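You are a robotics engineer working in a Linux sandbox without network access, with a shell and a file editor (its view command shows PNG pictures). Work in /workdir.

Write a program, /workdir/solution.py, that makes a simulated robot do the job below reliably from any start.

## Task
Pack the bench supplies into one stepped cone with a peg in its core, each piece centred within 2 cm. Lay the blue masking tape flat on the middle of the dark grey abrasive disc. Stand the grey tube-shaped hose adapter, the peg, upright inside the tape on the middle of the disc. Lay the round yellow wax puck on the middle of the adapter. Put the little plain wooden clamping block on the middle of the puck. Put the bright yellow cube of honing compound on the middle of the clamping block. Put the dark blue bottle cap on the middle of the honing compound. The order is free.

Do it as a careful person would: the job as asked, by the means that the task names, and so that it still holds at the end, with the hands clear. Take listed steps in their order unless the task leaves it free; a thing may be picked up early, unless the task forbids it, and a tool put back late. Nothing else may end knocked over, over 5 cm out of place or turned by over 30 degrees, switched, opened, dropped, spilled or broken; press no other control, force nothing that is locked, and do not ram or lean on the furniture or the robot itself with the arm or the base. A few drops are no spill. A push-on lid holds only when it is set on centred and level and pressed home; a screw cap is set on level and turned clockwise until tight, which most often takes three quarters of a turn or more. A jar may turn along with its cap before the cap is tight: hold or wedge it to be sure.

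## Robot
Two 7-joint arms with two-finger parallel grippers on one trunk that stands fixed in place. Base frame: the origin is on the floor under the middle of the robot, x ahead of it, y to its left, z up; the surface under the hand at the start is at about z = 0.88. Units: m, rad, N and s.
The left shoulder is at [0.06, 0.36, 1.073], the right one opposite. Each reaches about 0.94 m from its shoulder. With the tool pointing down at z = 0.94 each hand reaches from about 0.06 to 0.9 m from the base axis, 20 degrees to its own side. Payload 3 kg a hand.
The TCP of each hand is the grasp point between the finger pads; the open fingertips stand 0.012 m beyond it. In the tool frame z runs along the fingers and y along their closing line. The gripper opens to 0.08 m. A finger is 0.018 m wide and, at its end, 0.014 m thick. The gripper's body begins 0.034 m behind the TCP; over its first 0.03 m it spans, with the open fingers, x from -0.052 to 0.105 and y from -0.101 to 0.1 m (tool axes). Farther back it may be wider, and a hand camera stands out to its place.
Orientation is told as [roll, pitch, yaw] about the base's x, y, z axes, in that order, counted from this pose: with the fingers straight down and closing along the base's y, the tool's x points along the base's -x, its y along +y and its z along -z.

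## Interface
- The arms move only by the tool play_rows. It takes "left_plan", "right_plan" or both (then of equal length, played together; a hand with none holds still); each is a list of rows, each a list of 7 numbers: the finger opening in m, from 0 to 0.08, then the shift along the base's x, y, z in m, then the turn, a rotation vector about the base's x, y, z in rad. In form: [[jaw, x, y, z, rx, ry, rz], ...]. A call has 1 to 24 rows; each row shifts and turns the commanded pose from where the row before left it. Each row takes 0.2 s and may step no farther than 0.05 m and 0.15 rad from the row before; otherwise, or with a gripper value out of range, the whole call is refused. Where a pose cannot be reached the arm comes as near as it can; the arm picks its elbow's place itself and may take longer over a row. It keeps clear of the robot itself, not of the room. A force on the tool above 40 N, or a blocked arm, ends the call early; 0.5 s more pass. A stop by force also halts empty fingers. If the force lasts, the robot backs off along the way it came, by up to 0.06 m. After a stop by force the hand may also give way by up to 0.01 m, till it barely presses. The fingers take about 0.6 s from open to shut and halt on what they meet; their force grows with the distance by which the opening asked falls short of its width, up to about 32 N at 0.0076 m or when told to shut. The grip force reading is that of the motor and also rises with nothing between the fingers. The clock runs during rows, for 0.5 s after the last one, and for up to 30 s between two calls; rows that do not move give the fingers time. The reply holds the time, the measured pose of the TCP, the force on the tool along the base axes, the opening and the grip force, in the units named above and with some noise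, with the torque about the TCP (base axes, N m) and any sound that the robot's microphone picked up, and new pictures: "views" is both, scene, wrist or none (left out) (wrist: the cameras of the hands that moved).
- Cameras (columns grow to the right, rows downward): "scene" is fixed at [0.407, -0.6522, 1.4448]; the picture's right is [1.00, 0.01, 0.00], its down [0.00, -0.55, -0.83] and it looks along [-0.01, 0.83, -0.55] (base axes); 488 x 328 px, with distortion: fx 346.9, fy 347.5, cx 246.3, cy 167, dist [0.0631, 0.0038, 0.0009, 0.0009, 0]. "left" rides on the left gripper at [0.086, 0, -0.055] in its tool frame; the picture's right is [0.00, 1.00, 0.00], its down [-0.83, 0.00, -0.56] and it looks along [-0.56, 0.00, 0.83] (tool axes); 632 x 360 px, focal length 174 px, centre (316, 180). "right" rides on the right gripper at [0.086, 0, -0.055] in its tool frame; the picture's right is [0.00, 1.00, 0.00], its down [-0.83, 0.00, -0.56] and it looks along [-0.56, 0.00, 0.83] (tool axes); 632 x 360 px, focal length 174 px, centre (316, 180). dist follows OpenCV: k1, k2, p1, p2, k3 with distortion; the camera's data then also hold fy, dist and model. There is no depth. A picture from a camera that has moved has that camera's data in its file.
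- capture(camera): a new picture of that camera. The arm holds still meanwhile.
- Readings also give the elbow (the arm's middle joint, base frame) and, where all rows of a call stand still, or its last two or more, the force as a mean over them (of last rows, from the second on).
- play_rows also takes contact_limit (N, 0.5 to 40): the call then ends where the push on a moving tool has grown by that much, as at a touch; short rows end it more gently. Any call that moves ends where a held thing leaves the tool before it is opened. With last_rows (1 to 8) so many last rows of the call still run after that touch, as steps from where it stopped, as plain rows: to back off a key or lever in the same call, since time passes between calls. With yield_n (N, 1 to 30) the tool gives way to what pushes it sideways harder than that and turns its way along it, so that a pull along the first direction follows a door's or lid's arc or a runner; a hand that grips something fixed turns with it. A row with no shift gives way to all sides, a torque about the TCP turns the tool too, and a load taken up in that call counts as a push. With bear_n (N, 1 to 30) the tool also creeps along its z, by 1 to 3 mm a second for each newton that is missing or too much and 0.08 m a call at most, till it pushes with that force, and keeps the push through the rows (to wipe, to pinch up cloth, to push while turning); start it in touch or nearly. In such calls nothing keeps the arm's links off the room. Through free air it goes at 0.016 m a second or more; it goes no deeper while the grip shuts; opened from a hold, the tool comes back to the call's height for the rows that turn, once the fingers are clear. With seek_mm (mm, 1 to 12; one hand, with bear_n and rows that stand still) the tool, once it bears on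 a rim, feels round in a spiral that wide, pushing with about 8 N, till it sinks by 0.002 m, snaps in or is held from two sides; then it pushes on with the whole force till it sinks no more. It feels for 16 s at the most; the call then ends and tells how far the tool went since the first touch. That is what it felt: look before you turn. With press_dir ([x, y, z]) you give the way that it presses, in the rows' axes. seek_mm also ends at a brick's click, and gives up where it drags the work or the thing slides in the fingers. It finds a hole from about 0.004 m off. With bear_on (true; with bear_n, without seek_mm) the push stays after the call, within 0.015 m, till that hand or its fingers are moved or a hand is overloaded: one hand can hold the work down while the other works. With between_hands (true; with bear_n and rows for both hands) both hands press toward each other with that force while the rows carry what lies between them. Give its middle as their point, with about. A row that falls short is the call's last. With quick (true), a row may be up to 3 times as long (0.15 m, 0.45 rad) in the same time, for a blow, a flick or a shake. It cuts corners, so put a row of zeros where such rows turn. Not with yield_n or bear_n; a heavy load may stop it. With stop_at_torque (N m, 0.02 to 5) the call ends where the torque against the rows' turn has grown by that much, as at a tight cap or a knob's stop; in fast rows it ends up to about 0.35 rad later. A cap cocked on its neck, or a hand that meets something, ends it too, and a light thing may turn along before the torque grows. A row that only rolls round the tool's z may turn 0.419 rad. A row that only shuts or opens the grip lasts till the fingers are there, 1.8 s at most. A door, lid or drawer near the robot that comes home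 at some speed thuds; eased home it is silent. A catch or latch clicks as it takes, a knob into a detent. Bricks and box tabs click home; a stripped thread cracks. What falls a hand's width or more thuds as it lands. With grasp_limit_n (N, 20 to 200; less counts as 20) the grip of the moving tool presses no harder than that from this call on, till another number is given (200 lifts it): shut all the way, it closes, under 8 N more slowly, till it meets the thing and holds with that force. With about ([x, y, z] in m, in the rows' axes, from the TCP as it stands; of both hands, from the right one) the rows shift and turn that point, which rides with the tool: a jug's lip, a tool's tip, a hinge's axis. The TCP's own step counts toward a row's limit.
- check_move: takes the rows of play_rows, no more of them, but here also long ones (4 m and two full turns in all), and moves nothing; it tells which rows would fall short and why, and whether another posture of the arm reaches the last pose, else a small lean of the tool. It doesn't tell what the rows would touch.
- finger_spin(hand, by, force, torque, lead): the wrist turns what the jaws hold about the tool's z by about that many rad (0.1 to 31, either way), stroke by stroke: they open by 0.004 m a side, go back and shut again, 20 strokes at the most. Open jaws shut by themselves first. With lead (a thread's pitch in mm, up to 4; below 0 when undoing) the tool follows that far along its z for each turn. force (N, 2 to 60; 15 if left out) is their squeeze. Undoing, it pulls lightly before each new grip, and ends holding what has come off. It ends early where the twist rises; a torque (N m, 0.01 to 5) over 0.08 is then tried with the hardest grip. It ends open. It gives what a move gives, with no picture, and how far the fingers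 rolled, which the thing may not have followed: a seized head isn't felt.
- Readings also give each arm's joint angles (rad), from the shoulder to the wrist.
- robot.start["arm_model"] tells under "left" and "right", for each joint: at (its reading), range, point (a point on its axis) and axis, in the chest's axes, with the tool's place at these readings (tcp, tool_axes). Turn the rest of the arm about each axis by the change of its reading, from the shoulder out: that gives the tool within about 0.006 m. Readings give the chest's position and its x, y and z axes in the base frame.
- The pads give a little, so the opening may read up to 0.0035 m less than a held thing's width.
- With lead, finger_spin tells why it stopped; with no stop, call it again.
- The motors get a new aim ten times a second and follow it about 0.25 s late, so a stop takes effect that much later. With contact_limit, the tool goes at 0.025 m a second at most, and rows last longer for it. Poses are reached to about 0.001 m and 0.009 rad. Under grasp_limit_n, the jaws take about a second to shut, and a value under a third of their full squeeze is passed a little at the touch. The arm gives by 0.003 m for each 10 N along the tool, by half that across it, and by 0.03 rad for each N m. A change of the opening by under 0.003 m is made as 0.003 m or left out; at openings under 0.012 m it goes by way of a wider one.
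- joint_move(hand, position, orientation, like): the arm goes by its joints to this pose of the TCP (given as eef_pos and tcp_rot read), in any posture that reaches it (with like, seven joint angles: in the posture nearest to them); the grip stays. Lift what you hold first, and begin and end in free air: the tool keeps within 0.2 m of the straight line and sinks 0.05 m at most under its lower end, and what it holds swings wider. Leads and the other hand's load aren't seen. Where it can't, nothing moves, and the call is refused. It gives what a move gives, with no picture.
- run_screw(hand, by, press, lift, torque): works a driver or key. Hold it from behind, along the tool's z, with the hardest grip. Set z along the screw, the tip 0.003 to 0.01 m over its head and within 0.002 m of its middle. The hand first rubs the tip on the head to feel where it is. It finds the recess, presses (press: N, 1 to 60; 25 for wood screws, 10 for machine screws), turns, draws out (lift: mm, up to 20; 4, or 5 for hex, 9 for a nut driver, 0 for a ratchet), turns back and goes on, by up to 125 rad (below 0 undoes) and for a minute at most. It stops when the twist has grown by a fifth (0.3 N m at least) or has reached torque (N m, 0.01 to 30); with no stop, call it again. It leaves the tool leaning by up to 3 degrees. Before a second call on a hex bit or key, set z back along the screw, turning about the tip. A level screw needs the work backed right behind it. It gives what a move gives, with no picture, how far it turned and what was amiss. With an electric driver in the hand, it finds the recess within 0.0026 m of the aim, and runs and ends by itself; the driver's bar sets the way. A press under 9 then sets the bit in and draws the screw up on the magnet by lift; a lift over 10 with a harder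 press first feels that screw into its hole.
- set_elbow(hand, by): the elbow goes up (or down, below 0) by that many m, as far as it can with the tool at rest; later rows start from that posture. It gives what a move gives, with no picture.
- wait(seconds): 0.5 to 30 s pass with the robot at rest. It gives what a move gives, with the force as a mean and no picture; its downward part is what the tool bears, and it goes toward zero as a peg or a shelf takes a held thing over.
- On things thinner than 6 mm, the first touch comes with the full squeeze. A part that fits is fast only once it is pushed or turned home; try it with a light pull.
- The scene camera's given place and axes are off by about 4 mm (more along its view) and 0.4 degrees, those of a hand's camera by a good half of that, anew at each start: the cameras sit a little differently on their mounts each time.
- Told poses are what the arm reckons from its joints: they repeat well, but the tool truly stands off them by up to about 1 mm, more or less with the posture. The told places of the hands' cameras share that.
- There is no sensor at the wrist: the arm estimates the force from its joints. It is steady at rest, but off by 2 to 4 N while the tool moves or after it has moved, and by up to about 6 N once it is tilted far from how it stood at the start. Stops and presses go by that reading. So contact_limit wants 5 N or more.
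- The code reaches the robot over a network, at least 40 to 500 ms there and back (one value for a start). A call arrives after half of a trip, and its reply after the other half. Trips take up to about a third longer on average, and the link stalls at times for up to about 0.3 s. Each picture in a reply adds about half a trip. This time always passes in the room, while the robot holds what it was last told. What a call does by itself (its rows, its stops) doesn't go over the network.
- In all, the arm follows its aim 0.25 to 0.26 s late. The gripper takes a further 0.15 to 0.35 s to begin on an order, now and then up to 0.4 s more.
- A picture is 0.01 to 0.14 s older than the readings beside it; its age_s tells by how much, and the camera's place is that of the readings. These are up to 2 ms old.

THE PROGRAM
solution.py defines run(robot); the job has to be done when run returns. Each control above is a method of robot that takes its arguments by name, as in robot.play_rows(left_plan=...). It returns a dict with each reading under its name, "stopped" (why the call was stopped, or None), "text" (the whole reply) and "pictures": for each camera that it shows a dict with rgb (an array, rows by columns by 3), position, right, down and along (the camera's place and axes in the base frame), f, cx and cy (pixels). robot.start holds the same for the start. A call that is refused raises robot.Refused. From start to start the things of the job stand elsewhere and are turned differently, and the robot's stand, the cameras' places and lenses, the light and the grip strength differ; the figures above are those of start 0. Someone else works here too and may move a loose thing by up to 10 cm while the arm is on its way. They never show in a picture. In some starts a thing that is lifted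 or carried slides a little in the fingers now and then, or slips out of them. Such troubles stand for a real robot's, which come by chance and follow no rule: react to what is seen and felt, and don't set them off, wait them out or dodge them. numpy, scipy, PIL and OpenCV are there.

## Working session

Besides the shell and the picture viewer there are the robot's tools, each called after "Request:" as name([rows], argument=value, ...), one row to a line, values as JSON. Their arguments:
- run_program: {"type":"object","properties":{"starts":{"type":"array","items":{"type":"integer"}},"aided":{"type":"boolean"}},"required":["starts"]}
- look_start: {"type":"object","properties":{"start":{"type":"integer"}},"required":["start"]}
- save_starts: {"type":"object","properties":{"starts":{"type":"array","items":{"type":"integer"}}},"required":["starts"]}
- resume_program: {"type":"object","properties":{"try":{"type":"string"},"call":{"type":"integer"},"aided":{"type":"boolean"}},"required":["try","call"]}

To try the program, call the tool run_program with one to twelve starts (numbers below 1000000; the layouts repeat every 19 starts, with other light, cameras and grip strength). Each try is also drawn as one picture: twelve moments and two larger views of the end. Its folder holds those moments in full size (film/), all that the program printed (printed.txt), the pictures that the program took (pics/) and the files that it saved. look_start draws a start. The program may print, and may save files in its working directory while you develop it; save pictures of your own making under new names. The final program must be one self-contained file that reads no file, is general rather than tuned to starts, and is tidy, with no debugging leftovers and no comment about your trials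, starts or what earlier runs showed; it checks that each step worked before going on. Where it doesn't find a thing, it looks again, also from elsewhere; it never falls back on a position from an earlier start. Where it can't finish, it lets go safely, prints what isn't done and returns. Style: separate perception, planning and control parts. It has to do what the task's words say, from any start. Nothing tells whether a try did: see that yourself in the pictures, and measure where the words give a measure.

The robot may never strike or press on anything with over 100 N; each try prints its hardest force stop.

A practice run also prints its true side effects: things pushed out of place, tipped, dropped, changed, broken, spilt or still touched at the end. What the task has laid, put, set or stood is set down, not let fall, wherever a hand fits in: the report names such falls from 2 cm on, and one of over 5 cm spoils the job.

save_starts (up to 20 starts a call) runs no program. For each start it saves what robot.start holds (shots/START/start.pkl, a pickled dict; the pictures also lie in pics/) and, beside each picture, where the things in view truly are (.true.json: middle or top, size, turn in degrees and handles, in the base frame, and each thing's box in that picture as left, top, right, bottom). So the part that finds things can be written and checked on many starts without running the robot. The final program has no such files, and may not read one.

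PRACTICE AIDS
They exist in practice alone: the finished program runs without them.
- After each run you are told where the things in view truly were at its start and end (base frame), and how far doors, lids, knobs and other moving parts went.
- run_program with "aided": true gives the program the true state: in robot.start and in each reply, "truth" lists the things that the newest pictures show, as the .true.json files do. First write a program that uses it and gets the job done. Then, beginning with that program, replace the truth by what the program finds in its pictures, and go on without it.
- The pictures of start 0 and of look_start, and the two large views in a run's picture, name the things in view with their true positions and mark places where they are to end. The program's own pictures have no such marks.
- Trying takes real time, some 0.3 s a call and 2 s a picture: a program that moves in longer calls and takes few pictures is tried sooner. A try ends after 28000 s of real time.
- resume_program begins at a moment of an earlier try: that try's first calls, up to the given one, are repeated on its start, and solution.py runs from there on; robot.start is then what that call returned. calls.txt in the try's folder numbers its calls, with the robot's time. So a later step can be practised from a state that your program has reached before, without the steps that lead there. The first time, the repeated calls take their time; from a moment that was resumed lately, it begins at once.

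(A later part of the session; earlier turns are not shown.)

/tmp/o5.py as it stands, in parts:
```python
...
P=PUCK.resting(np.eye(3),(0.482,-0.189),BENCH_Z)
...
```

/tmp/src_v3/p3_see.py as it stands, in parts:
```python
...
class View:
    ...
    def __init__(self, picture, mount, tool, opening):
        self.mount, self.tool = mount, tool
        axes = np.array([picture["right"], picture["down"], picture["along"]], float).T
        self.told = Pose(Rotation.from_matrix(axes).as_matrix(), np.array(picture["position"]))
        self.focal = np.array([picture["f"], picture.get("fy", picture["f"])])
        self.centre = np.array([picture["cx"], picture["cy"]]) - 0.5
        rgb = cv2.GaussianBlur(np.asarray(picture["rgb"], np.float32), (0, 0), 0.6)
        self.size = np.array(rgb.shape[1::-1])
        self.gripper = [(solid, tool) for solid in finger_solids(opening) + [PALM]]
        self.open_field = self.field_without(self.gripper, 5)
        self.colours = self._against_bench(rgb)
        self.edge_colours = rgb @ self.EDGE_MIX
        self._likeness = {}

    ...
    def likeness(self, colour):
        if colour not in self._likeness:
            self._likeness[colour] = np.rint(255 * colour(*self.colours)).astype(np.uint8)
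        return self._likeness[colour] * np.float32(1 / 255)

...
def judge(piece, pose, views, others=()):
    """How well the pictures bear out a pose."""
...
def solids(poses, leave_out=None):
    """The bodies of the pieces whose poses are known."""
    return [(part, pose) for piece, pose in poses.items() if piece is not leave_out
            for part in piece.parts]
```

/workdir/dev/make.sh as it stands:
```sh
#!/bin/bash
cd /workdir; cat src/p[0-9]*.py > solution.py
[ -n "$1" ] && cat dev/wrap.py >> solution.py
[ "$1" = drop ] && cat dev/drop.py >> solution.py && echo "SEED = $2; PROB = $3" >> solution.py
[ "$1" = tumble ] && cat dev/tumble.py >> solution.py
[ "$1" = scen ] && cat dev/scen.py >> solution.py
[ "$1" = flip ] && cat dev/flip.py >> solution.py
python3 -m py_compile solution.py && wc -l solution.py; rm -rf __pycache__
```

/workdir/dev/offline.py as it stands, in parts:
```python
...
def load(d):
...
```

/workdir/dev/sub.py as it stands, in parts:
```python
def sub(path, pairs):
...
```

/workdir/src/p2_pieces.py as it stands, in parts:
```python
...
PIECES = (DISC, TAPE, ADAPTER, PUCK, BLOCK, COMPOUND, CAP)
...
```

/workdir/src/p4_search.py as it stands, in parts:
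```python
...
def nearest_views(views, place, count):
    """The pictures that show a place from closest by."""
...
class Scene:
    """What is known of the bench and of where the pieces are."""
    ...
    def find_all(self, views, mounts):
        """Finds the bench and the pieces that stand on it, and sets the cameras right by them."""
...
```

```bash
cd /workdir; cat src/p2_pieces.py; cat /tmp/o5.py; cat dev/offline.py; cat /tmp/o6.py
```

```text
# How much a colour looks like each material. Colours are given against the
# bench's wood: red = log(R/G), blue = log(B/G), light = log(G).

def like_grey(red, blue, light):
    return (ramp(blue, 0.05, 0.10) * ramp(blue, 0.32, 0.24)
            * ramp(red, -0.01, -0.04) * ramp(red, -0.24, -0.17))


def like_disc(red, blue, light):
    return like_grey(red, blue, light) * ramp(light, -0.2, -0.4) * ramp(light, -2.0, -1.5)


def like_adapter(red, blue, light):
    pale = like_grey(red, blue, light) * ramp(light, 0.25, 0.05)
    bore = ramp(light, -1.0, -1.4) * ramp(blue, 0.32, 0.24) * ramp(red - blue, 0.15, 0.0)
    return np.maximum(pale, bore)


def like_tape(red, blue, light):
    return ramp(blue, 0.25, 0.45) * ramp(red, -0.14, -0.28)


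def like_cap(red, blue, light):
    return (ramp(blue, 0.17, 0.28) * ramp(red, -0.07, -0.12) * ramp(red, -0.40, -0.30)
            * ramp(light, -0.3, -0.55))


def warm_hue(red, blue):
    """About 0 for lemon yellow, 0.2 for wax, 0.4 for pale wood and 0.6 for dark wood."""
    return red / np.maximum(red - blue, 0.05)


def like_puck(red, blue, light):
    hue = warm_hue(red, blue)
    return ramp(red - blue, 0.22, 0.38) * ramp(hue, 0.02, 0.07) * ramp(hue, 0.32, 0.25)


def like_block(red, blue, light):
    hue = warm_hue(red, blue)
    return ramp(red - blue, 0.10, 0.22) * ramp(hue, 0.21, 0.28) * ramp(hue, 0.60, 0.50)


def like_compound(red, blue, light):
    return ramp(red - blue, 0.30, 0.55) * ramp(warm_hue(red, blue), 0.09, 0.04)


def like_bench(red, blue, light):
    not_grey = ramp(red - blue + 0.2 * np.minimum(light, 0), -0.16, -0.10)
    not_pink = ramp(red + 0.5 * blue, 0.06, 0.035)
    return ramp(red - blue, 0.21, 0.14) * not_grey * not_pink * ramp(light, -0.75, -0.5)


X, Y, Z, DOWNWARD = (1, 0, 0), (0, 1, 0), (0, 0, 1), (0, 0, -1)
MIDDLE = (0, 0, 0)
EITHER_WAY = (Z, DOWNWARD)


@dataclass
class Pinch:
    """A place where the fingers can take a piece, in its frame."""
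    middle: tuple
    line: tuple
    width: float
    cost: float = 0.0
    leeway: float = 0.0145      # how far short of the middle the fingers may stay


@dataclass(eq=False)
class Piece:
    """A piece's frame lies in its middle, with z up as it is to be stacked."""
    name: str
    parts: list
    colour: object
    pinches: tuple = ()
    round: bool = True
    ups: tuple = (Z,)            # which of its directions are to point up in the stack
    spare_ups: tuple = ()        # which will do where it cannot be turned that way
    lying_ups: tuple = ()        # which others may point up after a fall
    bore: float = 0.0            # the radius at which a ring's colour ends inside
    pale: bool = False           # whether it also ends where its hue goes on darker
    plain: float = 0.0           # an unevenness that its top stays under and its underside passes

    def __post_init__(self):
        self.corners = np.vstack([part.corners for part in self.parts])
        self.height = np.ptp(self.corners[:, 2])
        self.radius = np.linalg.norm(self.corners[:, :2], axis=1).max()
        self.rest_ups = self.ups + self.spare_ups + self.lying_ups
        ends_alike = self.plain or DOWNWARD in self.ups
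        self.distinct_ups = tuple(up for up in self.rest_ups if not (ends_alike and up == DOWNWARD))

    def foot(self, pose):
        return pose.apply(self.corners)[:, 2].min()

    def top(self, pose):
        return pose.apply(self.corners)[:, 2].max()

    def resting(self, axes, xy, level):
        """Its pose when it rests at a level, turned as given."""
        pose = Pose(axes, np.array([xy[0], xy[1], 0.0]))
        return pose.shifted(UP * (level - self.foot(pose)))

    def settled(self, axes):
        """The turn into which it tips when it is let go on a level face."""
        return upright(max((unit(axes @ up) for up in self.rest_ups), key=UP.dot)) @ axes


DISC = Piece("abrasive disc", [revolved((0.0685, -0.0043), (0.0685, 0.0043))], like_disc)
TAPE = Piece(
    "masking tape", [revolved((0.056, -0.0125), (0.056, 0.0125))], like_tape,
    (Pinch((0, 0.047, 0), Y, 0.018), Pinch((0, -0.047, 0), Y, 0.018)), ups=EITHER_WAY, bore=0.041)
ADAPTER = Piece(
    "hose adapter",
    [revolved((0.026, -0.045), (0.029, -0.014)), revolved((0.031, -0.014), (0.032, 0.017)),
     revolved((0.033, 0.017), (0.0335, 0.045))], like_adapter,
    (Pinch((0, 0, 0.023), Y, 0.067), Pinch((0, 0, 0.034), Y, 0.067, 1.0),
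     Pinch((0, 0, -0.028), Y, 0.054, 5.0)),
    spare_ups=(DOWNWARD,), lying_ups=((1, 0, -0.09),), pale=True)
PUCK = Piece(
    "wax puck", [revolved((0.0352, -0.011), (0.036, -0.009), (0.036, 0.009), (0.035, 0.011))],
    like_puck, (Pinch(MIDDLE, Y, 0.072),), ups=EITHER_WAY, lying_ups=(X,))
BLOCK = Piece(
    "clamping block", [prism((0.024, 0.0198, -0.013), (0.024, 0.0198, 0.013))], like_block,
    (Pinch(MIDDLE, X, 0.048), Pinch(MIDDLE, Y, 0.04), Pinch(MIDDLE, Z, 0.026)),
    round=False, spare_ups=(DOWNWARD, Y, X), plain=0.026)
COMPOUND = Piece(
    "honing compound",
    [Solid(np.vstack([
        prism((0.016, 0.0174, -0.013), (0.017, 0.0187, -0.0105)).corners,
        prism((0.017, 0.0097, 0.011), (0.016, 0.0075, 0.013)).corners + (0, 0.0018, 0)]))],
    like_compound,
    (Pinch(MIDDLE, X, 0.036), Pinch(MIDDLE, Z, 0.026),
     Pinch((0, 0, -0.006), Y, 0.038, 12.0, leeway=0.009)),
    round=False, spare_ups=(X, (-1, 0, 0), DOWNWARD), lying_ups=((0, -1, -0.33), (0, 1, -0.5)))
CAP = Piece(
    "bottle cap", [revolved((0.0148, -0.008), (0.0148, 0.006), (0.014, 0.008))], like_cap,
    (Pinch(MIDDLE, Y, 0.03),), spare_ups=(DOWNWARD,), lying_ups=(X,), plain=0.05)

PIECES = (DISC, TAPE, ADAPTER, PUCK, BLOCK, COMPOUND, CAP)
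SUPPORT = {TAPE: DISC, ADAPTER: DISC, PUCK: ADAPTER, BLOCK: PUCK, COMPOUND: BLOCK, CAP: COMPOUND}

FINGER_TIP = 0.012
FULL_OPENING = 0.08
PALM_DEPTH = 0.034
PALM = box((-0.028, 0.028), (-0.101, 0.101), (-0.06, -PALM_DEPTH))


def finger_solids(opening):
    """The fingertips and their shanks, in the tool's frame."""
    solids = []
    for side in (-1, 1):
        inner = side * opening / 2
        solids.append(box((-0.009, 0.009), (inner, inner + side * 0.014), (-0.01, FINGER_TIP)))
        solids.append(Solid([(x, inner + side * y, z) for x in (-0.011, 0.011)
                             for y, z in ((0.005, -0.008), (0.016, -0.008),
                                          (0.014, -0.036), (0.036, -0.036))]))
    return solids


def finger_points(opening):
    """Points on the fingers' undersides and outer faces, in the tool's frame."""
    profile = ((0.0, FINGER_TIP), (0.007, FINGER_TIP), (0.014, FINGER_TIP), (0.016, -0.008),
               (0.026, -0.022))
    return np.array([(x, side * (opening / 2 + y), z)
                     for side in (-1, 1) for x in (-0.009, 0.0, 0.009) for y, z in profile])


def patch(xs, ys, z, spacing):
    xs, ys = (np.linspace(*ends, math.ceil(np.ptp(ends) / spacing) + 1) for ends in (xs, ys))
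    return np.array([(x, y, z) for x in xs for y in ys])


# The gripper's flat body, the camera's stalk across it and the wrist's column.
BODY_POINTS = np.vstack(
    [patch((-0.034, 0.034), (-0.103, 0.103), z, spacing)
     for z, spacing in ((-PALM_DEPTH, 0.013), (-0.065, 0.025), (-0.1, 0.025), (-0.15, 0.035))]
    + [patch((-0.054, 0.107), (-0.028, 0.028), z, 0.015) for z in (-PALM_DEPTH, -0.075)]
    + [circle(0.055, z, 12) for z in (-0.12, -0.17, -0.22, -0.27)])
exec(open('/workdir/dev/offline.py').read())
caps,view,mounts=load('/workdir/runs/032_start760014')
vs=[view(c) for c in caps[:16]]
print({h:np.median(m.woods,axis=0).round(3) for h,m in mounts.items()})
inland=chart_bench(vs)
P=PUCK.resting(np.eye(3),(0.482,-0.189),BENCH_Z)
print('places',[p.round(3) for p in likely_places(PUCK,vs,{},inland,[BENCH_Z+PUCK.height*np.array([.2,.8])],6)])
near=nearest_views(vs,P.place,5)
s=fit(PUCK,P,near,on_level(PUCK,P)); print(s.pose.place.round(4),s.match,s.fill,s.share,s.quality)
rows=[]
for v in near:
    px=v.project(P.apply(circle(0.02,0.011,24)))[0]
    c=[float(np.median(sample(pl,px[None]))) for pl in v.colours]
    j=judge(PUCK,s.pose,[v]); print('left' if v.mount is mounts['left'] else 'right',np.round(c,3),'hue',round(float(warm_hue(c[0],c[1])),3),'m',round(j.match,2),'f',round(j.fill,2))
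    f=dict(zip(caps,[f for f in sorted(glob.glob('/workdir/runs/032_start760014/pics/*.png')) if '/000' not in f]))[caps[vs.index(v)]]
    x,y=v.project(P.place[None])[0][0].astype(int); box_=(x-60,y-50,x+60,y+50)
    a=Image.open(f).convert('RGB').crop(box_); b=Image.fromarray((v.likeness(like_puck)*255).astype(np.uint8)).convert('RGB').crop(box_)
    rows.append(np.vstack([np.array(a),np.array(b)]))
Image.fromarray(np.hstack(rows)).resize((1200,400),0).save('/workdir/dev/z.png')
import sys,glob,os,json,numpy as np
sys.path.insert(0,'/workdir/dev')
from PIL import Image
S={}; exec(compile(''.join(open(f).read() for f in sorted(glob.glob('/workdir/src/p[0-9]*.py'))),'sol','exec'),S)
globals().update(S)
CAM=Pose(Rotation.from_matrix(np.array([[0,1,0],[-0.829,0,-0.559],[-0.559,0,0.829]]).T).as_matrix(),np.array([0.086,0,-0.055]))
def load(d):
    caps=[int(l.split()[0]) for l in open(d+'/calls.txt') if 'capture' in l]
    fs=[f for f in sorted(glob.glob(d+'/pics/*.png')) if not os.path.basename(f).startswith('000')]
    mounts={h:Mount() for h in HANDS}
    def view(c,opening=0.08):
        f=dict(zip(caps,fs))[c]; j=json.load(open(f[:-4]+'.json')); j['rgb']=np.array(Image.open(f).convert('RGB'))
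        ax=Rotation.from_matrix(np.array([j['right'],j['down'],j['along']]).T).as_matrix()
        tool=Pose(ax,np.array(j['position']))@CAM.inverse()
        return View(j,mounts['left' if 'left' in os.path.basename(f) else 'right'],tool,opening)
    return caps,view,mounts
exec(open('/tmp/o2.py').read().split('def one')[0])
import pickle
NAMES={PUCK:'beeswax puck',BLOCK:'clamping block',COMPOUND:'honing compound'}
def one(d):
    caps,view,mounts=load(d); T=truth(int(d.split('start')[-1])); vs=[view(c) for c in caps[:16]]
    fs=[f for f in sorted(glob.glob(d+'/pics/*.png')) if '/000' not in f]; out=[]
    for pc,n in NAMES.items():
        c=np.array(T[n]['centre'])
        for v in nearest_views(vs,c,5):
            px=v.project(c+circle(0.3*pc.radius,pc.height/2,24))[0]
            rgb=np.array(Image.open(fs[vs.index(v)]).convert('RGB'))
            out.append((d.split('/')[-1],n,*[float(np.median(sample(rgb[...,k],px[None]))) for k in range(3)],*[float(np.median(sample(pl,px[None]))) for pl in v.colours]))
    return out
if __name__=='__main__':
    ds=[d for k in ('013','015','016','024','025','026','027','028','030','031','032') for d in sorted(glob.glob(f'/workdir/runs/{k}_start*'))]
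    with mp.Pool(2) as P: R=sum(P.map(one,ds,1),[])
    pickle.dump(R,open('/tmp/cols.pkl','wb'))
    print([np.round(r[2:5]).tolist() for r in R if r[0].endswith('760014') and r[1]=='beeswax puck'])
    for n in NAMES.values():
        A=np.array([r[2:] for r in R if r[1]==n]); hue=warm_hue(A[:,3],A[:,4])
        print(n)
        for lo,hi in ((0,200),(200,225),(225,240),(240,248),(248,252),(252,256)):
            k=(A[:,0]>=lo)&(A[:,0]<hi)
            if k.any(): print('  R',lo,hi,k.sum(),'hue',np.percentile(hue[k],[0,10,50,90,100]).round(2),'red',np.percentile(A[k,3],[0,50,100]).round(2),'sat',np.percentile(A[k,3]-A[k,4],[0,50]).round(2),'Gmax',A[k,1].max().round())
```

```bash
cd /workdir; cat /tmp/o2.py | head -40; cat dev/sub.py; sed -n 1,200p src/p4_search.py
```

```text
exec(open('/workdir/dev/offline.py').read())
import multiprocessing as mp, time
cv2.setNumThreads(1)
def truth(n):
    T={}
    for f in glob.glob(f'/workdir/shots/{n%19}/**/*.true.json',recursive=True):
        j=json.load(open(f)); j=j if isinstance(j,list) else next(v for v in j.values() if isinstance(v,list))
        for t in j: T[t['name']]=t
    return T
def one(d):
    try:
        caps,view,mounts=load(d)
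        t0=time.process_time()
        sc=Scene(); vs=[view(c) for c in caps[:16]]; sc.find_all(vs,list(mounts.values()))
        T=truth(int(d.split('start')[-1])); out=[]
        for pc,n,per in ((BLOCK,'clamping block',180),(COMPOUND,'honing compound',360)):
            p=sc.poses.get(pc)
            if p is None: out+=[999,0,0]; continue
            y=math.degrees(math.atan2(p.axes[1,0],p.axes[0,0]))
            out+=[round((y-T[n]['yaw']+per/2)%per-per/2),round(1000*apart(p.place,T[n]['centre']),1),round(float(judge(pc,p,nearest_views(vs,p.place,5),solids(sc.poses,pc)).quality),2)]
        return d.split('/')[-1],out,len(sc.poses),time.process_time()-t0
    except Exception as e: return d,repr(e),0,0
if __name__=='__main__':
    ds=[d for k in ('013','015','016','024','025','026','027','028') for d in sorted(glob.glob(f'/workdir/runs/{k}_start*'))]
    with mp.Pool(min(8,os.cpu_count())) as P: R=P.map(one,ds,1)
    good=[r for r in R if not isinstance(r[1],str)]
    for r in R:
        if isinstance(r[1],str) or abs(r[1][0])>8 or abs(r[1][3])>8 or r[2]<7: print(r[:3])
    A=np.array([r[1] for r in good]); print(len(good),'min q',A[:,2].min(),A[:,5].min(),'max mm',A[:,1].max(),A[:,4].max(),'cpu',np.mean([r[3] for r in good]).round(1))
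def sub(path, pairs):
    path='/workdir/src/'+path
    s=open(path).read()
    for a,b in pairs:
        if isinstance(a,tuple): i=s.index(a[0]); a=s[i:s.index(a[1],i)]
        assert s.count(a)==1,(path,a,s.count(a))
        s=s.replace(a,b)
    open(path,'w').write(s)


class Chart:
    """A grid over the bench."""

    CELL = 0.005
    ORIGIN = np.array([0.15, -0.9])
    SHAPE = (181, 361)
    XY = np.moveaxis(np.indices(SHAPE), 0, -1) * CELL + ORIGIN

    @classmethod
    def cells(cls, points):
        """The indices of the cells under points."""
        index = np.rint((points[..., :2] - cls.ORIGIN) / cls.CELL).astype(int)
        return tuple(np.clip(index[..., k], 0, cls.SHAPE[k] - 1) for k in (0, 1))

    @classmethod
    def disk(cls, radius):
        span = np.arange(-math.ceil(radius / cls.CELL), math.ceil(radius / cls.CELL) + 1)
        return np.hypot(span[:, None], span) * cls.CELL <= radius + 1e-6

    @classmethod
    def widened(cls, heights, radius):
        return cv2.dilate(heights, cls.disk(radius).astype(np.uint8))

    @classmethod
    def ring_mean(cls, image, inner, outer):
        span = np.arange(-math.ceil(outer / cls.CELL), math.ceil(outer / cls.CELL) + 1)
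        radii = np.hypot(span[:, None], span) * cls.CELL
        kernel = ((radii >= inner) & (radii <= outer)).astype(np.float32)
        return cv2.filter2D(image, -1, kernel / kernel.sum(), borderType=cv2.BORDER_CONSTANT)

    @classmethod
    def seen_from(cls, view, image, field, z):
        """A picture laid on the grid at a height, and how much each cell counts in it."""
        pixels, depth = view.project(np.dstack([cls.XY, np.full(cls.SHAPE, z)]))
        pixels = np.clip(pixels, -9, 9999)
        counts = sample(field, pixels) * view.contains(pixels) * (depth > 0.03)
        return sample(image, pixels), (counts * ramp(depth, 0.8, 0.4)).astype(np.float32)


def field_for(piece, view, known):
    """Where the picture may show a piece: not on a known one, unless in another colour than its."""
    field = view.open_field
    for other, pose in known.items():
        stands_out = view.likeness(piece.colour) > view.likeness(other.colour) + 0.2
        field = field & (view.field_without(solids({other: pose}), 0) | stands_out)
    return field


def colour_votes(views, fields, colour, z):
    """For each cell at a height: how many pictures show a colour there, and how many see it."""
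    votes, voters = 0.0, 0.0
    for view, field in zip(views, fields):
        like, counts = Chart.seen_from(view, view.likeness(colour), field, z)
        votes, voters = votes + like * counts, voters + counts
    return votes, voters


def chart_bench(views):
    """How far inside the bench's edge each cell lies; below zero outside."""
    votes, voters = colour_votes(views, [view.open_field for view in views], like_bench, BENCH_Z)
    patches = ndimage.label(ndimage.binary_opening(votes > 0.6 * voters + 0.1, Chart.disk(0.01)))[0]
    largest = patches == 1 + np.argmax(np.bincount(patches.ravel(), minlength=2)[1:])
    top = np.zeros(Chart.SHAPE, np.uint8)
    if largest.any():
        cv2.fillConvexPoly(top, cv2.convexHull(cv2.findNonZero(largest.astype(np.uint8))), 1)
    inside, outside = ndimage.distance_transform_edt(top), ndimage.distance_transform_edt(1 - top)
    return (inside - outside) * Chart.CELL


def texture_agreement(views, fields, z):
    """How well the pictures' textures coincide when they are laid on the grid at a height."""
    def blur(image, cells):
        return cv2.GaussianBlur(image, (0, 0), cells)

    total = own = weight = own_weight = 0.0
    for view, field in zip(views, fields):
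        light, counts = Chart.seen_from(view, blur(view.colours[2], 0.8), field, z)
        grain = light - blur(light * counts, 1.5) / (blur(counts, 1.5) + 1e-4)
        grain *= counts / np.sqrt(blur(grain ** 2 * counts, 2) / (blur(counts, 2) + 1e-4) + 1.5e-4)
        total, own = total + grain, own + grain ** 2
        weight, own_weight = weight + counts, own_weight + counts ** 2
    return blur(total ** 2 - own, 2) / (blur(weight ** 2 - own_weight, 2) + 0.5)


def chart_clutter(views, poses, inland):
    """The heights of all things but the pieces; 0 where the bench is bare.

    What hides the bench's wood from every side gives an upper bound, which is
    lowered where the pictures' textures show a surface under it.
    """
    fields = [view.open_field & view.field_without(solids(poses), 2)
              & (inland[Chart.cells(view.on_bench())] > 0.005) for view in views]
    bound, surface, agreed = np.zeros((3,) + Chart.SHAPE, np.float32)
    standing = inland > 0.015
    for piece, pose in poses.items():
        standing &= Chart.widened(footprint(piece, pose), 0.01) == 0
    for z in BENCH_Z + np.arange(0.005, 0.16, 0.005):
        votes, voters = colour_votes(views, fields, like_bench, z)
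        if z > BENCH_Z + 0.032:
            standing &= Chart.widened(bound, 0.005) > z - 0.012
        solid = standing & (voters > 0.3) & (votes < np.minimum(0.35 * voters, 1.6))
        solid = ndimage.binary_opening(solid, np.ones((2, 2)))
        bound[solid] = z + 0.003
        agreement = texture_agreement(views, fields, z) * solid
        surface[agreement > np.maximum(agreed, 0.3)] = z + 0.006
        agreed = np.maximum(agreed, agreement)
    nearby = Chart.widened(surface, 0.04)
    lowered = np.minimum(bound, np.maximum(nearby, BENCH_Z + 0.4 * (bound - BENCH_Z)))
    return np.where(nearby > 0, lowered, bound)


def footprint(piece, pose):
    """A chart with the height of a piece's top wherever it covers the bench."""
    heights = np.zeros(Chart.SHAPE, np.float32)
    cells = np.c_[Chart.cells(pose.apply(piece.corners))[::-1]].astype(np.int32)
    return cv2.fillConvexPoly(heights, cv2.convexHull(cells), float(piece.top(pose)))


def likely_places(piece, views, known, inland, level_sets, count):
    """Points at which the pictures agree on a patch of the piece's colour and size.

    The colour has to show at all heights of a set of levels.
    """
    fields = [field_for(piece, view, known) for view in views]
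    found = []
    for levels in level_sets:
        shares = [colour_votes(views, fields, piece.colour, z) for z in levels]
        colour = np.min([votes / (voters + 0.3) for votes, voters in shares], axis=0)
        around = Chart.ring_mean(colour, piece.radius + 0.008, piece.radius + 0.022)
        score = Chart.ring_mean(colour, piece.bore, 0.85 * piece.radius + 0.002) - around
        if piece.bore:
            score -= 0.5 * Chart.ring_mean(colour, 0, 0.6 * piece.bore)
        peaks = (score == Chart.widened(score, 0.02)) & (score > 0.08) & (inland > 0)
        found += [(value, np.r_[xy, np.mean(levels)])
                  for value, xy in zip(score[peaks], Chart.XY[peaks])]
    places = []
    for _, place in sorted(found, key=lambda item: -item[0]):
        if all(np.linalg.norm(place - other) > 0.025 for other in places):
            places.append(place)
    return places[:count]


def nearest_views(views, place, count):
    """The pictures that show a place from closest by."""
    def distance(view):
        return np.linalg.norm(view.camera.place - place)

    showing = [view for view in views
               if distance(view) < 0.55 and in_sight(place[None], view, [])[0]]
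    return sorted(showing, key=distance)[:count]


def ways_to_rest(piece, ups):
    """The turns of a piece with one of the directions up, but for those that look alike."""
    for up in ups:
        if piece.round and abs(up[2]) == 1:
            count = 1
        else:
            count = 12 if piece in (ADAPTER, COMPOUND) else 6
        for step in range(count):
            yield turn(UP * step * math.pi / 6) @ upright(up)


def rough_fits(piece, guesses, views, others, spread=None):
    """Fits from each guess in two of the pictures, the best first."""
    fits = [fit(piece, guess, views[:2], on_level(piece, guess) if spread is None else spread,
                others, (0.014, 0.007)) for guess in guesses]
    return sorted(fits, key=lambda sighting: -sighting.quality)


def fit_on_bench(piece, place, ups, views, others):
    """The best sighting near a place, refined from the best few rough fits that differ."""
    guesses = [piece.resting(axes, place, BENCH_Z) for axes in ways_to_rest(piece, ups)]
    starts = []
    for rough in rough_fits(piece, guesses, views, others):
        if not any(rough.pose.is_near(start, 0.01, 0.4) for start in starts):
            starts.append(rough.pose)
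    return best_of(fit(piece, start, views, on_level(piece, start), others) for start in starts[:4])


def is_possible(piece, pose, known):
    """Whether a piece could lie so: not sunk into the bench, nor into another piece."""
    def holds_middle(other):
        middle = known[other].local(pose.place)
        return np.hypot(*middle[:2]) > other.bore - 0.005 and any(
            (part.planes @ np.r_[middle, 1.0]).max() < 0.002 for part in other.parts)

    hollow = piece.bore > 0
    return piece.foot(pose) > BENCH_Z - 0.004 and (hollow or not any(map(holds_middle, known)))


def find_standing(piece, views, known, inland):
    """The best sighting of a piece that stands on the bench the right way up."""
    levels = BENCH_Z + piece.height * np.array([0.9] if piece.bore else [0.2, 0.8])
    return best_of(
        fit_on_bench(piece, place, piece.ups[:1], nearest_views(views, place, 5), solids(known))
        for place in likely_places(piece, views, known, inland, [levels], 6))
```

```bash
cd /workdir; cat > /tmp/e.py <<'E'
import sys; sys.path.insert(0,'/workdir/dev')
from sub import sub
sub('p3_see.py',[
("""        self.edge_colours = rgb @ self.EDGE_MIX
""","""        self.overexposed = rgb[..., 0] > 250
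        self.edge_colours = rgb @ self.EDGE_MIX
"""),
("""        if colour not in self._likeness:
            self._likeness[colour] = np.rint(255 * colour(*self.colours)).astype(np.uint8)
""","""        \"\"\"How much each pixel has a colour, given that an overexposed one may lack some red.\"\"\"
        if colour not in self._likeness:
            like, bright = colour(*self.colours), self.overexposed
            red, blue, light = (plane[bright] for plane in self.colours)
            like[bright] = np.max([colour(red + lost, blue, light) for lost in (0, 0.05, 0.1)], 0)
            self._likeness[colour] = np.rint(255 * like).astype(np.uint8)
""")])
E
python3 /tmp/e.py; awk 'length>100' src/*.py; python3 /tmp/o5.py; sed -n 200,386p src/p4_search.py
```

```text
{'left': array([ 0.145, -0.186,  5.108], dtype=float32), 'right': array([ 0.158, -0.173,  5.294], dtype=float32)}
places [array([ 0.48 , -0.19 ,  0.891]), array([0.76 , 0.595, 0.891]), array([0.78 , 0.265, 0.891])]
[ 0.4817 -0.1872  0.891 ] 0.5240766162687878 0.8051086335891476 1.0 0.5240766162687878
right [ 0.008 -0.42   0.076] hue 0.018 m 0.67 f 0.92
right [ 0.077 -0.435  0.037] hue 0.15 m 0.54 f 0.83
right [ 0.045 -0.462  0.109] hue 0.089 m 0.7 f 0.92
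right [-0.01  -0.456  0.064] hue -0.021 m 0.26 f 0.66
right [-0.021 -0.363  0.142] hue -0.061 m 0.52 f 0.66


def find_fallen(piece, views, known, inland):
    """The best sighting of a piece however it lies, on the bench or on other things."""
    def best_possible(sightings):
        return best_of(s for s in sightings if s.pose and is_possible(piece, s.pose, known))

    ups = piece.distinct_ups
    level_sets = [[z] for z in BENCH_Z + np.arange(0.01, 0.2, 0.012)]
    loose, others = freedom(0.015, 0.015, 0.4, 0.3), solids(known)
    flat, propped = [find_standing(piece, views, known, inland)], []
    for place in likely_places(piece, views, known, inland, level_sets, 6):
        near = nearest_views(views, place, 5)
        if place[2] < BENCH_Z + 0.06:
            flat.append(fit_on_bench(piece, place, ups, near, others))
        if len(near) > 1 and best_possible(flat).quality < 0.93:
            guesses = [Pose(axes, place) for axes in ways_to_rest(piece, ups)]
            for rough in rough_fits(piece, guesses, near, others, loose)[:3]:
                propped.append(fit(piece, fit(piece, rough.pose, near, loose, others).pose,
                                   near, loose, others))
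    flat, propped = best_possible(flat), best_possible(propped)
    return propped if propped.quality > flat.quality + 0.06 else flat


class Verdict(Enum):
    SEEN = "the pictures bear its pose out"
    HIDDEN = "too little of it would be in sight"
    DOUBTFUL = "its colour is there, but its outline does not fit"
    GONE = "other colours show in its place"


class Scene:
    """What is known of the bench and of where the pieces are."""

    SURE = 0.6          # the quality at which a piece is taken to be where it was
    FOUND = 0.7         # at which a missing piece is taken to be found
    CERTAIN = 0.85      # at which it is found far from where its colour still shows

    def __init__(self):
        self.poses = {}
        self.strayed = set()    # pieces that had to be found anew, and so may have turned over
        self.inland = np.full(Chart.SHAPE, 1.0)
        self.clutter = np.zeros(Chart.SHAPE, np.float32)

    def find_all(self, views, mounts):
        """Finds the bench and the pieces that stand on it, and sets the cameras right by them."""
        self.inland = chart_bench(views)
        sightings = {piece: find_standing(piece, views, {}, self.inland) for piece in PIECES}
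        self.poses = calibrate(mounts, views, {piece: sighting.pose for piece, sighting
                                               in sightings.items() if sighting.quality > 0.4})
        self.inland = chart_bench(views)
        self.poses = {piece: self.poses[piece] for piece in list(self.poses)
                      if self.confirm(piece, views) is Verdict.SEEN}
        self.chart(views)

    def chart(self, views):
        self.clutter = chart_clutter(views, self.poses, self.inland)

    def confirm(self, piece, views, held=()):
        """Checks a piece's pose in the pictures that show it best, and refines it."""
        pose, others = self.poses[piece], solids(self.poses, piece) + list(held)
        views = [view for view in views if np.linalg.norm(view.camera.place - pose.place) < 0.45
                 and apart(view.camera.place, pose.place) < view.camera.place[2] - BENCH_Z + 0.06]
        views = sorted(views, key=lambda view: -outline(piece, pose, view, others)[2])[:5]
        if not views or outline(piece, pose, views[0], others)[2] < 0.3:
            return Verdict.HIDDEN
        sighting = fit(piece, pose, views, on_level(piece, pose), others)
        if sighting.quality >= self.SURE:
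            self.poses[piece] = sighting.pose
            return Verdict.SEEN
        if contrast(piece, pose, views, others) > 0.65:
            return Verdict.SEEN
        return Verdict.GONE if judge(piece, pose, views, others).fill < 0.25 else Verdict.DOUBTFUL

    def check(self, views, pieces, held=()):
        """Gives verdicts on some pieces and forgets those that are gone.

        A piece that is seen on the stack vouches for the one that bears it.
        """
        verdicts = {}
        for piece in reversed([piece for piece in pieces if piece in self.poses]):
            verdict = self.confirm(piece, views, held)
            if any(seen is Verdict.SEEN and SUPPORT.get(upper) is piece and self.bears(piece, upper)
                   for upper, seen in verdicts.items()):
                verdict = Verdict.SEEN
            if verdict is Verdict.GONE:
                del self.poses[piece]
            verdicts[piece] = verdict
        return verdicts

    def others(self, piece):
        return {other: pose for other, pose in self.poses.items() if other is not piece}

    def bears(self, lower, upper):
        return (apart(self.poses[lower].place, self.poses[upper].place) < 0.02
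                and abs(upper.foot(self.poses[upper]) - lower.top(self.poses[lower])) < 0.005)

    def missing(self):
        return [piece for piece in PIECES if piece not in self.poses]

    def update(self, views):
        """Checks the pieces in pictures from several sides and seeks those not borne out.

        Gives the places that are worth a closer look for the pieces still missing.
        """
        verdicts, hints = self.check(views, PIECES), []
        for piece in self.missing():
            sighting = find_fallen(piece, views, self.poses, self.inland)
            if sighting.quality >= self.FOUND:
                self.take_note(piece, sighting.pose)
            elif sighting.quality > 0.1:
                hints.append((piece, sighting.pose.place))
        for piece, verdict in verdicts.items():
            if verdict is Verdict.DOUBTFUL and self.confirm(piece, views) is not Verdict.SEEN:
                self.settle_doubt(piece, views)
        for piece in self.strayed:
            if piece.plain and piece in self.poses:
                self.tell_ends(piece, views)
        return hints

    def take_note(self, piece, pose):
        self.poses[piece] = pose
        self.strayed.add(piece)

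    def tell_ends(self, piece, views):
        """Turns a piece's pose over if the other one of its two like ends is seen to be up."""
        pose = self.poses[piece]
        if abs(pose.axes[2, 2]) > 0.95:
            values = unevenness(piece, pose, views, solids(self.poses, piece))
            if values and (np.median(values) > piece.plain) == (pose.axes[2, 2] > 0):
                self.poses[piece] = Pose(pose.axes * (1, -1, -1), pose.place)

    def settle_doubt(self, piece, views):
        """Finds a piece anew, or forgets it, unless the pictures half bear its pose out."""
        pose, others = self.poses[piece], self.others(piece)
        sighting = find_fallen(piece, views, others, self.inland)
        if sighting.quality >= self.CERTAIN or (
                sighting.quality >= self.FOUND and apart(sighting.pose.place, pose.place) < 0.06):
            self.take_note(piece, sighting.pose)
        elif judge(piece, pose, nearest_views(views, pose.place, 5), solids(others)).quality < 0.35:
            del self.poses[piece]

    def piece_heights(self, leave_out=()):
        heights = np.zeros(Chart.SHAPE, np.float32)
        for piece, pose in self.poses.items():
            if piece not in leave_out:
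                heights = np.maximum(heights, footprint(piece, pose))
        return heights


class Load:
    """A piece in the fingers. Its slides are measured against a picture taken at the grip."""

    def __init__(self, piece, pose, view):
        self.piece, self.origin = piece, pose
        self.in_tool = view.tool.inverse() @ pose
        sighting = fit(piece, pose, [view], in_fingers(view.tool))
        clear = sighting.quality > 0.85 and sighting.pose.is_near(pose, 0.003, 0.16)
        self.seen = view.tool.inverse() @ (sighting.pose if clear else pose)

    def watch(self, view):
        """Takes note of a slide that both colours and edges show; tells whether there was one."""
        last = view.tool @ self.seen
        quality, sharp = self._merits(last, view)
        if quality > 0.8 or sharp > 0.9:
            return False
        pose = max(self._slid_poses(last, view), key=lambda pose: sum(self._merits(pose, view)))
        new_quality, new_sharp = self._merits(pose, view)
        moved = np.abs(extents(self.piece, pose, view) - extents(self.piece, last, view)).max()
        if new_quality < max(0.6, quality + 0.2) or new_sharp < sharp + 0.1 or moved < 0.075:
            return False
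        seen = view.tool.inverse() @ pose
        self.in_tool = seen @ self.seen.inverse() @ self.in_tool
        self.seen = seen
        return True

    def _merits(self, pose, view):
        return judge(self.piece, pose, [view]).quality, contrast(self.piece, pose, [view], [])

    def _slid_poses(self, last, view):
        """The best fits among the ways in which the piece can shift and swing between the pads."""
        spread, (x, y, z) = in_fingers(view.tool), view.tool.axes.T
        guesses = [Pose(turn(swing * y) @ last.axes, last.place + aside * x + out * z)
                   for aside in (-0.01, 0.0, 0.01) for out in (0.0, 0.009, 0.018)
                   for swing in (-0.35, 0.0, 0.35)]
        starts = [rough.pose for rough in rough_fits(self.piece, guesses, [view], [], spread)[:3]]
        return [fit(self.piece, start, [view], spread).pose for start in [last] + starts]
```

View /workdir/dev/z.png

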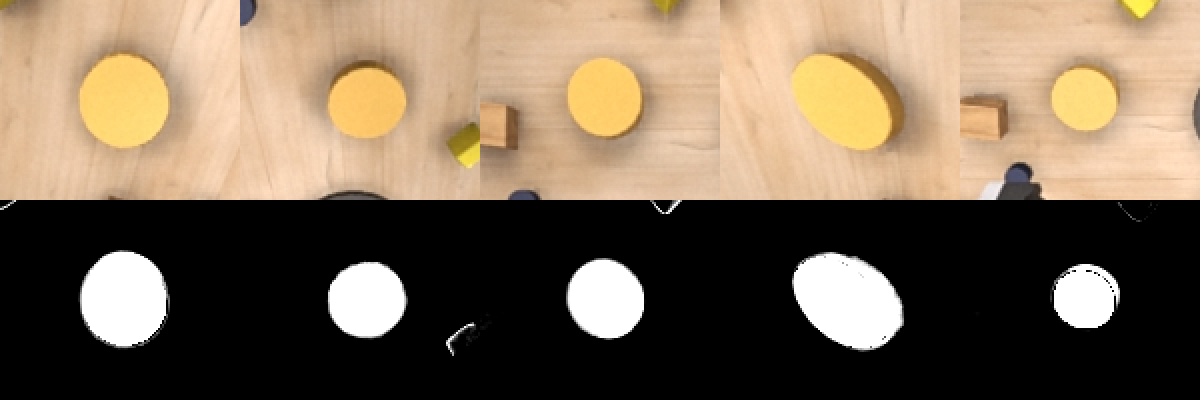

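```bash
cd /workdir; cat > /tmp/e.py <<'E'
import sys; sys.path.insert(0,'/workdir/dev')
from sub import sub
sub('p3_see.py',[
("""        self.overexposed = rgb[..., 0] > 250
""","""        self.overexposed = cv2.dilate(rgb[..., 0], np.ones((3, 3), np.uint8)) > 250
""")])
E
python3 /tmp/e.py; python3 /tmp/o5.py
cat > /tmp/o7.py <<'E'
exec(open('/tmp/o2.py').read().split('def one')[0])
import pickle
def one(d):
    res=[]
    for new in (0,1):
        caps,view,mounts=load(d)
        vs=[view(c) for c in caps[:16]]
        if not new:
            for v in vs: v.overexposed[:]=False
        sc=Scene(); sc.find_all(vs,list(mounts.values()))
        res.append([(round(float(judge(pc,sc.poses[pc],nearest_views(vs,sc.poses[pc].place,5),solids(sc.poses,pc)).quality),2) if pc in sc.poses else 0) for pc in PIECES])
        res.append({pc.name:p.place for pc,p in sc.poses.items()}); res.append(sc.clutter)
    share=np.mean([v.overexposed.mean() for v in vs])
    return d.split('/')[-1],round(share,3),res[0],res[3],round(1000*max(np.linalg.norm(res[1][k]-res[4][k]) for k in res[1] if k in res[4]),1),int((res[2]>0).sum()),int((res[5]>0).sum())
if __name__=='__main__':
    R=pickle.load(open('/tmp/cols.pkl','rb'))
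    from collections import Counter
    c=Counter(r[0] for r in R if r[2]>=250); print(c.most_common(30))
    with mp.Pool(2) as P:
        for r in P.imap(one,['/workdir/runs/'+k for k,_ in c.most_common(14)]): print(r,flush=True)
E
time python3 /tmp/o7.py
```

```text
{'left': array([ 0.145, -0.186,  5.108], dtype=float32), 'right': array([ 0.158, -0.173,  5.294], dtype=float32)}
places [array([ 0.48 , -0.19 ,  0.891]), array([0.76 , 0.595, 0.891]), array([0.78 , 0.265, 0.891])]
[ 0.4816 -0.1871  0.891 ] 0.536726425389223 0.8332024627417064 1.0 0.536726425389223
right [ 0.008 -0.42   0.076] hue 0.018 m 0.66 f 0.94
right [ 0.077 -0.435  0.037] hue 0.15 m 0.56 f 0.84
right [ 0.045 -0.462  0.109] hue 0.089 m 0.72 f 0.93
right [-0.01  -0.456  0.064] hue -0.021 m 0.25 f 0.67
right [-0.021 -0.363  0.142] hue -0.061 m 0.58 f 0.79
[('024_start2017', 13), ('032_start760014', 7), ('026_start31005', 6), ('027_start47117', 6), ('032_start760017', 4), ('024_start2010', 3), ('026_start2027', 3), ('027_start47110', 3), ('015_start122', 2), ('015_start124', 2), ('015_start126', 2), ('016_start1287', 2), ('025_start2021', 2), ('026_start31004', 2), ('028_start583207', 2), ('028_start583212', 2), ('013_start113', 1), ('013_start114', 1), ('015_start120', 1), ('025_start2019', 1), ('025_start2023', 1), ('026_start31003', 1), ('027_start47115', 1), ('030_start760000', 1), ('030_start760003', 1), ('030_start760007', 1)]
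('024_start2017', np.float64(0.127), [1.0, 1.0, 0.82, 0.97, 0.94, 0.96, 0.91], [1.0, 1.0, 0.82, 0.99, 0.98, 0.96, 0.91], np.float64(0.1), 7814, 7813)
('032_start760014', np.float64(0.055), [0.99, 1.0, 0.93, 0, 0.99, 0.98, 0.97], [0.99, 1.0, 0.93, 1.0, 0.99, 0.98, 0.97], np.float64(0.1), 8153, 7957)
('026_start31005', np.float64(0.006), [1.0, 1.0, 0.84, 0.9, 0.97, 0.99, 0.97], [1.0, 1.0, 0.84, 0.99, 0.97, 0.99, 0.97], np.float64(0.2), 8790, 8792)
('027_start47117', np.float64(0.007), [1.0, 1.0, 0.84, 0.93, 0.99, 0.88, 0.99], [1.0, 1.0, 0.84, 1.0, 0.99, 0.88, 0.99], np.float64(0.1), 8559, 8559)
('032_start760017', np.float64(0.012), [1.0, 1.0, 0.94, 0.99, 0.9, 0.94, 0.97], [1.0, 1.0, 0.94, 0.99, 0.9, 0.94, 0.97], np.float64(0.1), 7172, 7174)
('024_start2010', np.float64(0.012), [0.91, 0.99, 0.94, 0.85, 0.97, 0.9, 0.97], [0.9, 0.99, 0.94, 1.0, 0.97, 0.89, 0.97], np.float64(0.1), 7883, 7880)
('026_start2027', np.float64(0.004), [0.99, 1.0, 0.93, 0.97, 1.0, 0.99, 1.0], [0.99, 1.0, 0.93, 1.0, 1.0, 0.99, 1.0], np.float64(0.1), 8170, 8168)
('027_start47110', np.float64(0.005), [0.96, 0.99, 0.94, 0.87, 0.97, 0.98, 0.92], [0.96, 0.99, 0.94, 0.93, 0.97, 0.98, 0.92], np.float64(0.1), 7520, 7523)
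('015_start122', np.float64(0.004), [0.89, 0.99, 0.92, 0.99, 1.0, 0.97, 1.0], [0.89, 0.99, 0.93, 1.0, 1.0, 0.97, 1.0], np.float64(0.1), 7924, 7922)
('015_start124', np.float64(0.009), [1.0, 1.0, 0.92, 1.0, 0.99, 0.98, 0.95], [1.0, 1.0, 0.91, 1.0, 0.99, 0.98, 0.95], np.float64(0.1), 6998, 7001)
('015_start126', np.float64(0.006), [1.0, 1.0, 0.94, 0.93, 0.97, 0.99, 0.95], [1.0, 1.0, 0.94, 0.99, 0.97, 0.99, 0.95], np.float64(0.1), 7572, 7574)
('016_start1287', np.float64(0.002), [1.0, 1.0, 0.94, 0.99, 0.99, 0.98, 0.98], [1.0, 1.0, 0.94, 1.0, 0.99, 0.98, 0.98], np.float64(0.1), 7926, 7916)
('025_start2021', np.float64(0.005), [0.99, 1.0, 0.92, 0.99, 0.99, 0.99, 0.97], [0.99, 1.0, 0.92, 0.99, 0.99, 0.99, 0.97], np.float64(0.1), 6969, 6960)
('026_start31004', np.float64(0.005), [0.9, 0.99, 0.92, 1.0, 0.98, 0.99, 0.97], [0.9, 0.99, 0.93, 1.0, 0.98, 0.99, 0.97], np.float64(0.1), 7840, 7841)
real	6m30.176s
user	12m36.015s
sys	0m1.753s
```

```bash
cd /workdir; dev/make.sh; cp solution.py dev/solution_v4.py; diff dev/solution_v3.py solution.py; python3 -m pyflakes solution.py 2>/dev/null; python3 -c "import solution"; wc -l solution.py; cat dev/rep.py | head -50
```

```text
1873 solution.py
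350a351
>         self.overexposed = cv2.dilate(rgb[..., 0], np.ones((3, 3), np.uint8)) > 250
367a369
>         """How much each pixel has a colour, given that an overexposed one may lack some red."""
369c371,374
<             self._likeness[colour] = np.rint(255 * colour(*self.colours)).astype(np.uint8)
---
>             like, bright = colour(*self.colours), self.overexposed
>             red, blue, light = (plane[bright] for plane in self.colours)
>             like[bright] = np.max([colour(red + lost, blue, light) for lost in (0, 0.05, 0.1)], 0)
>             self._likeness[colour] = np.rint(255 * like).astype(np.uint8)
1873 solution.py
import sys,glob,pickle,numpy as np,re
N=["abrasive disc","masking tape","hose adapter","beeswax puck","clamping block","honing compound","lid"]
for d in sorted(glob.glob(f'/workdir/runs/{sys.argv[1]}_start*'),key=lambda s:int(s.split('start')[-1])):
    L=[l.strip() for l in open(d+'/printed.txt') if l.strip() and not l.startswith('   ')]
    t=' '.join(L)
    t=re.sub(r'Taking the (\w+ )?(\w+) to the stack\.',r'>\2',t); t=re.sub(r'Taking the (\w+ )?(\w+) to another place\.',r'<\2',t).replace('Setback: ','!')
    print(d.split('/')[-1],t)
```

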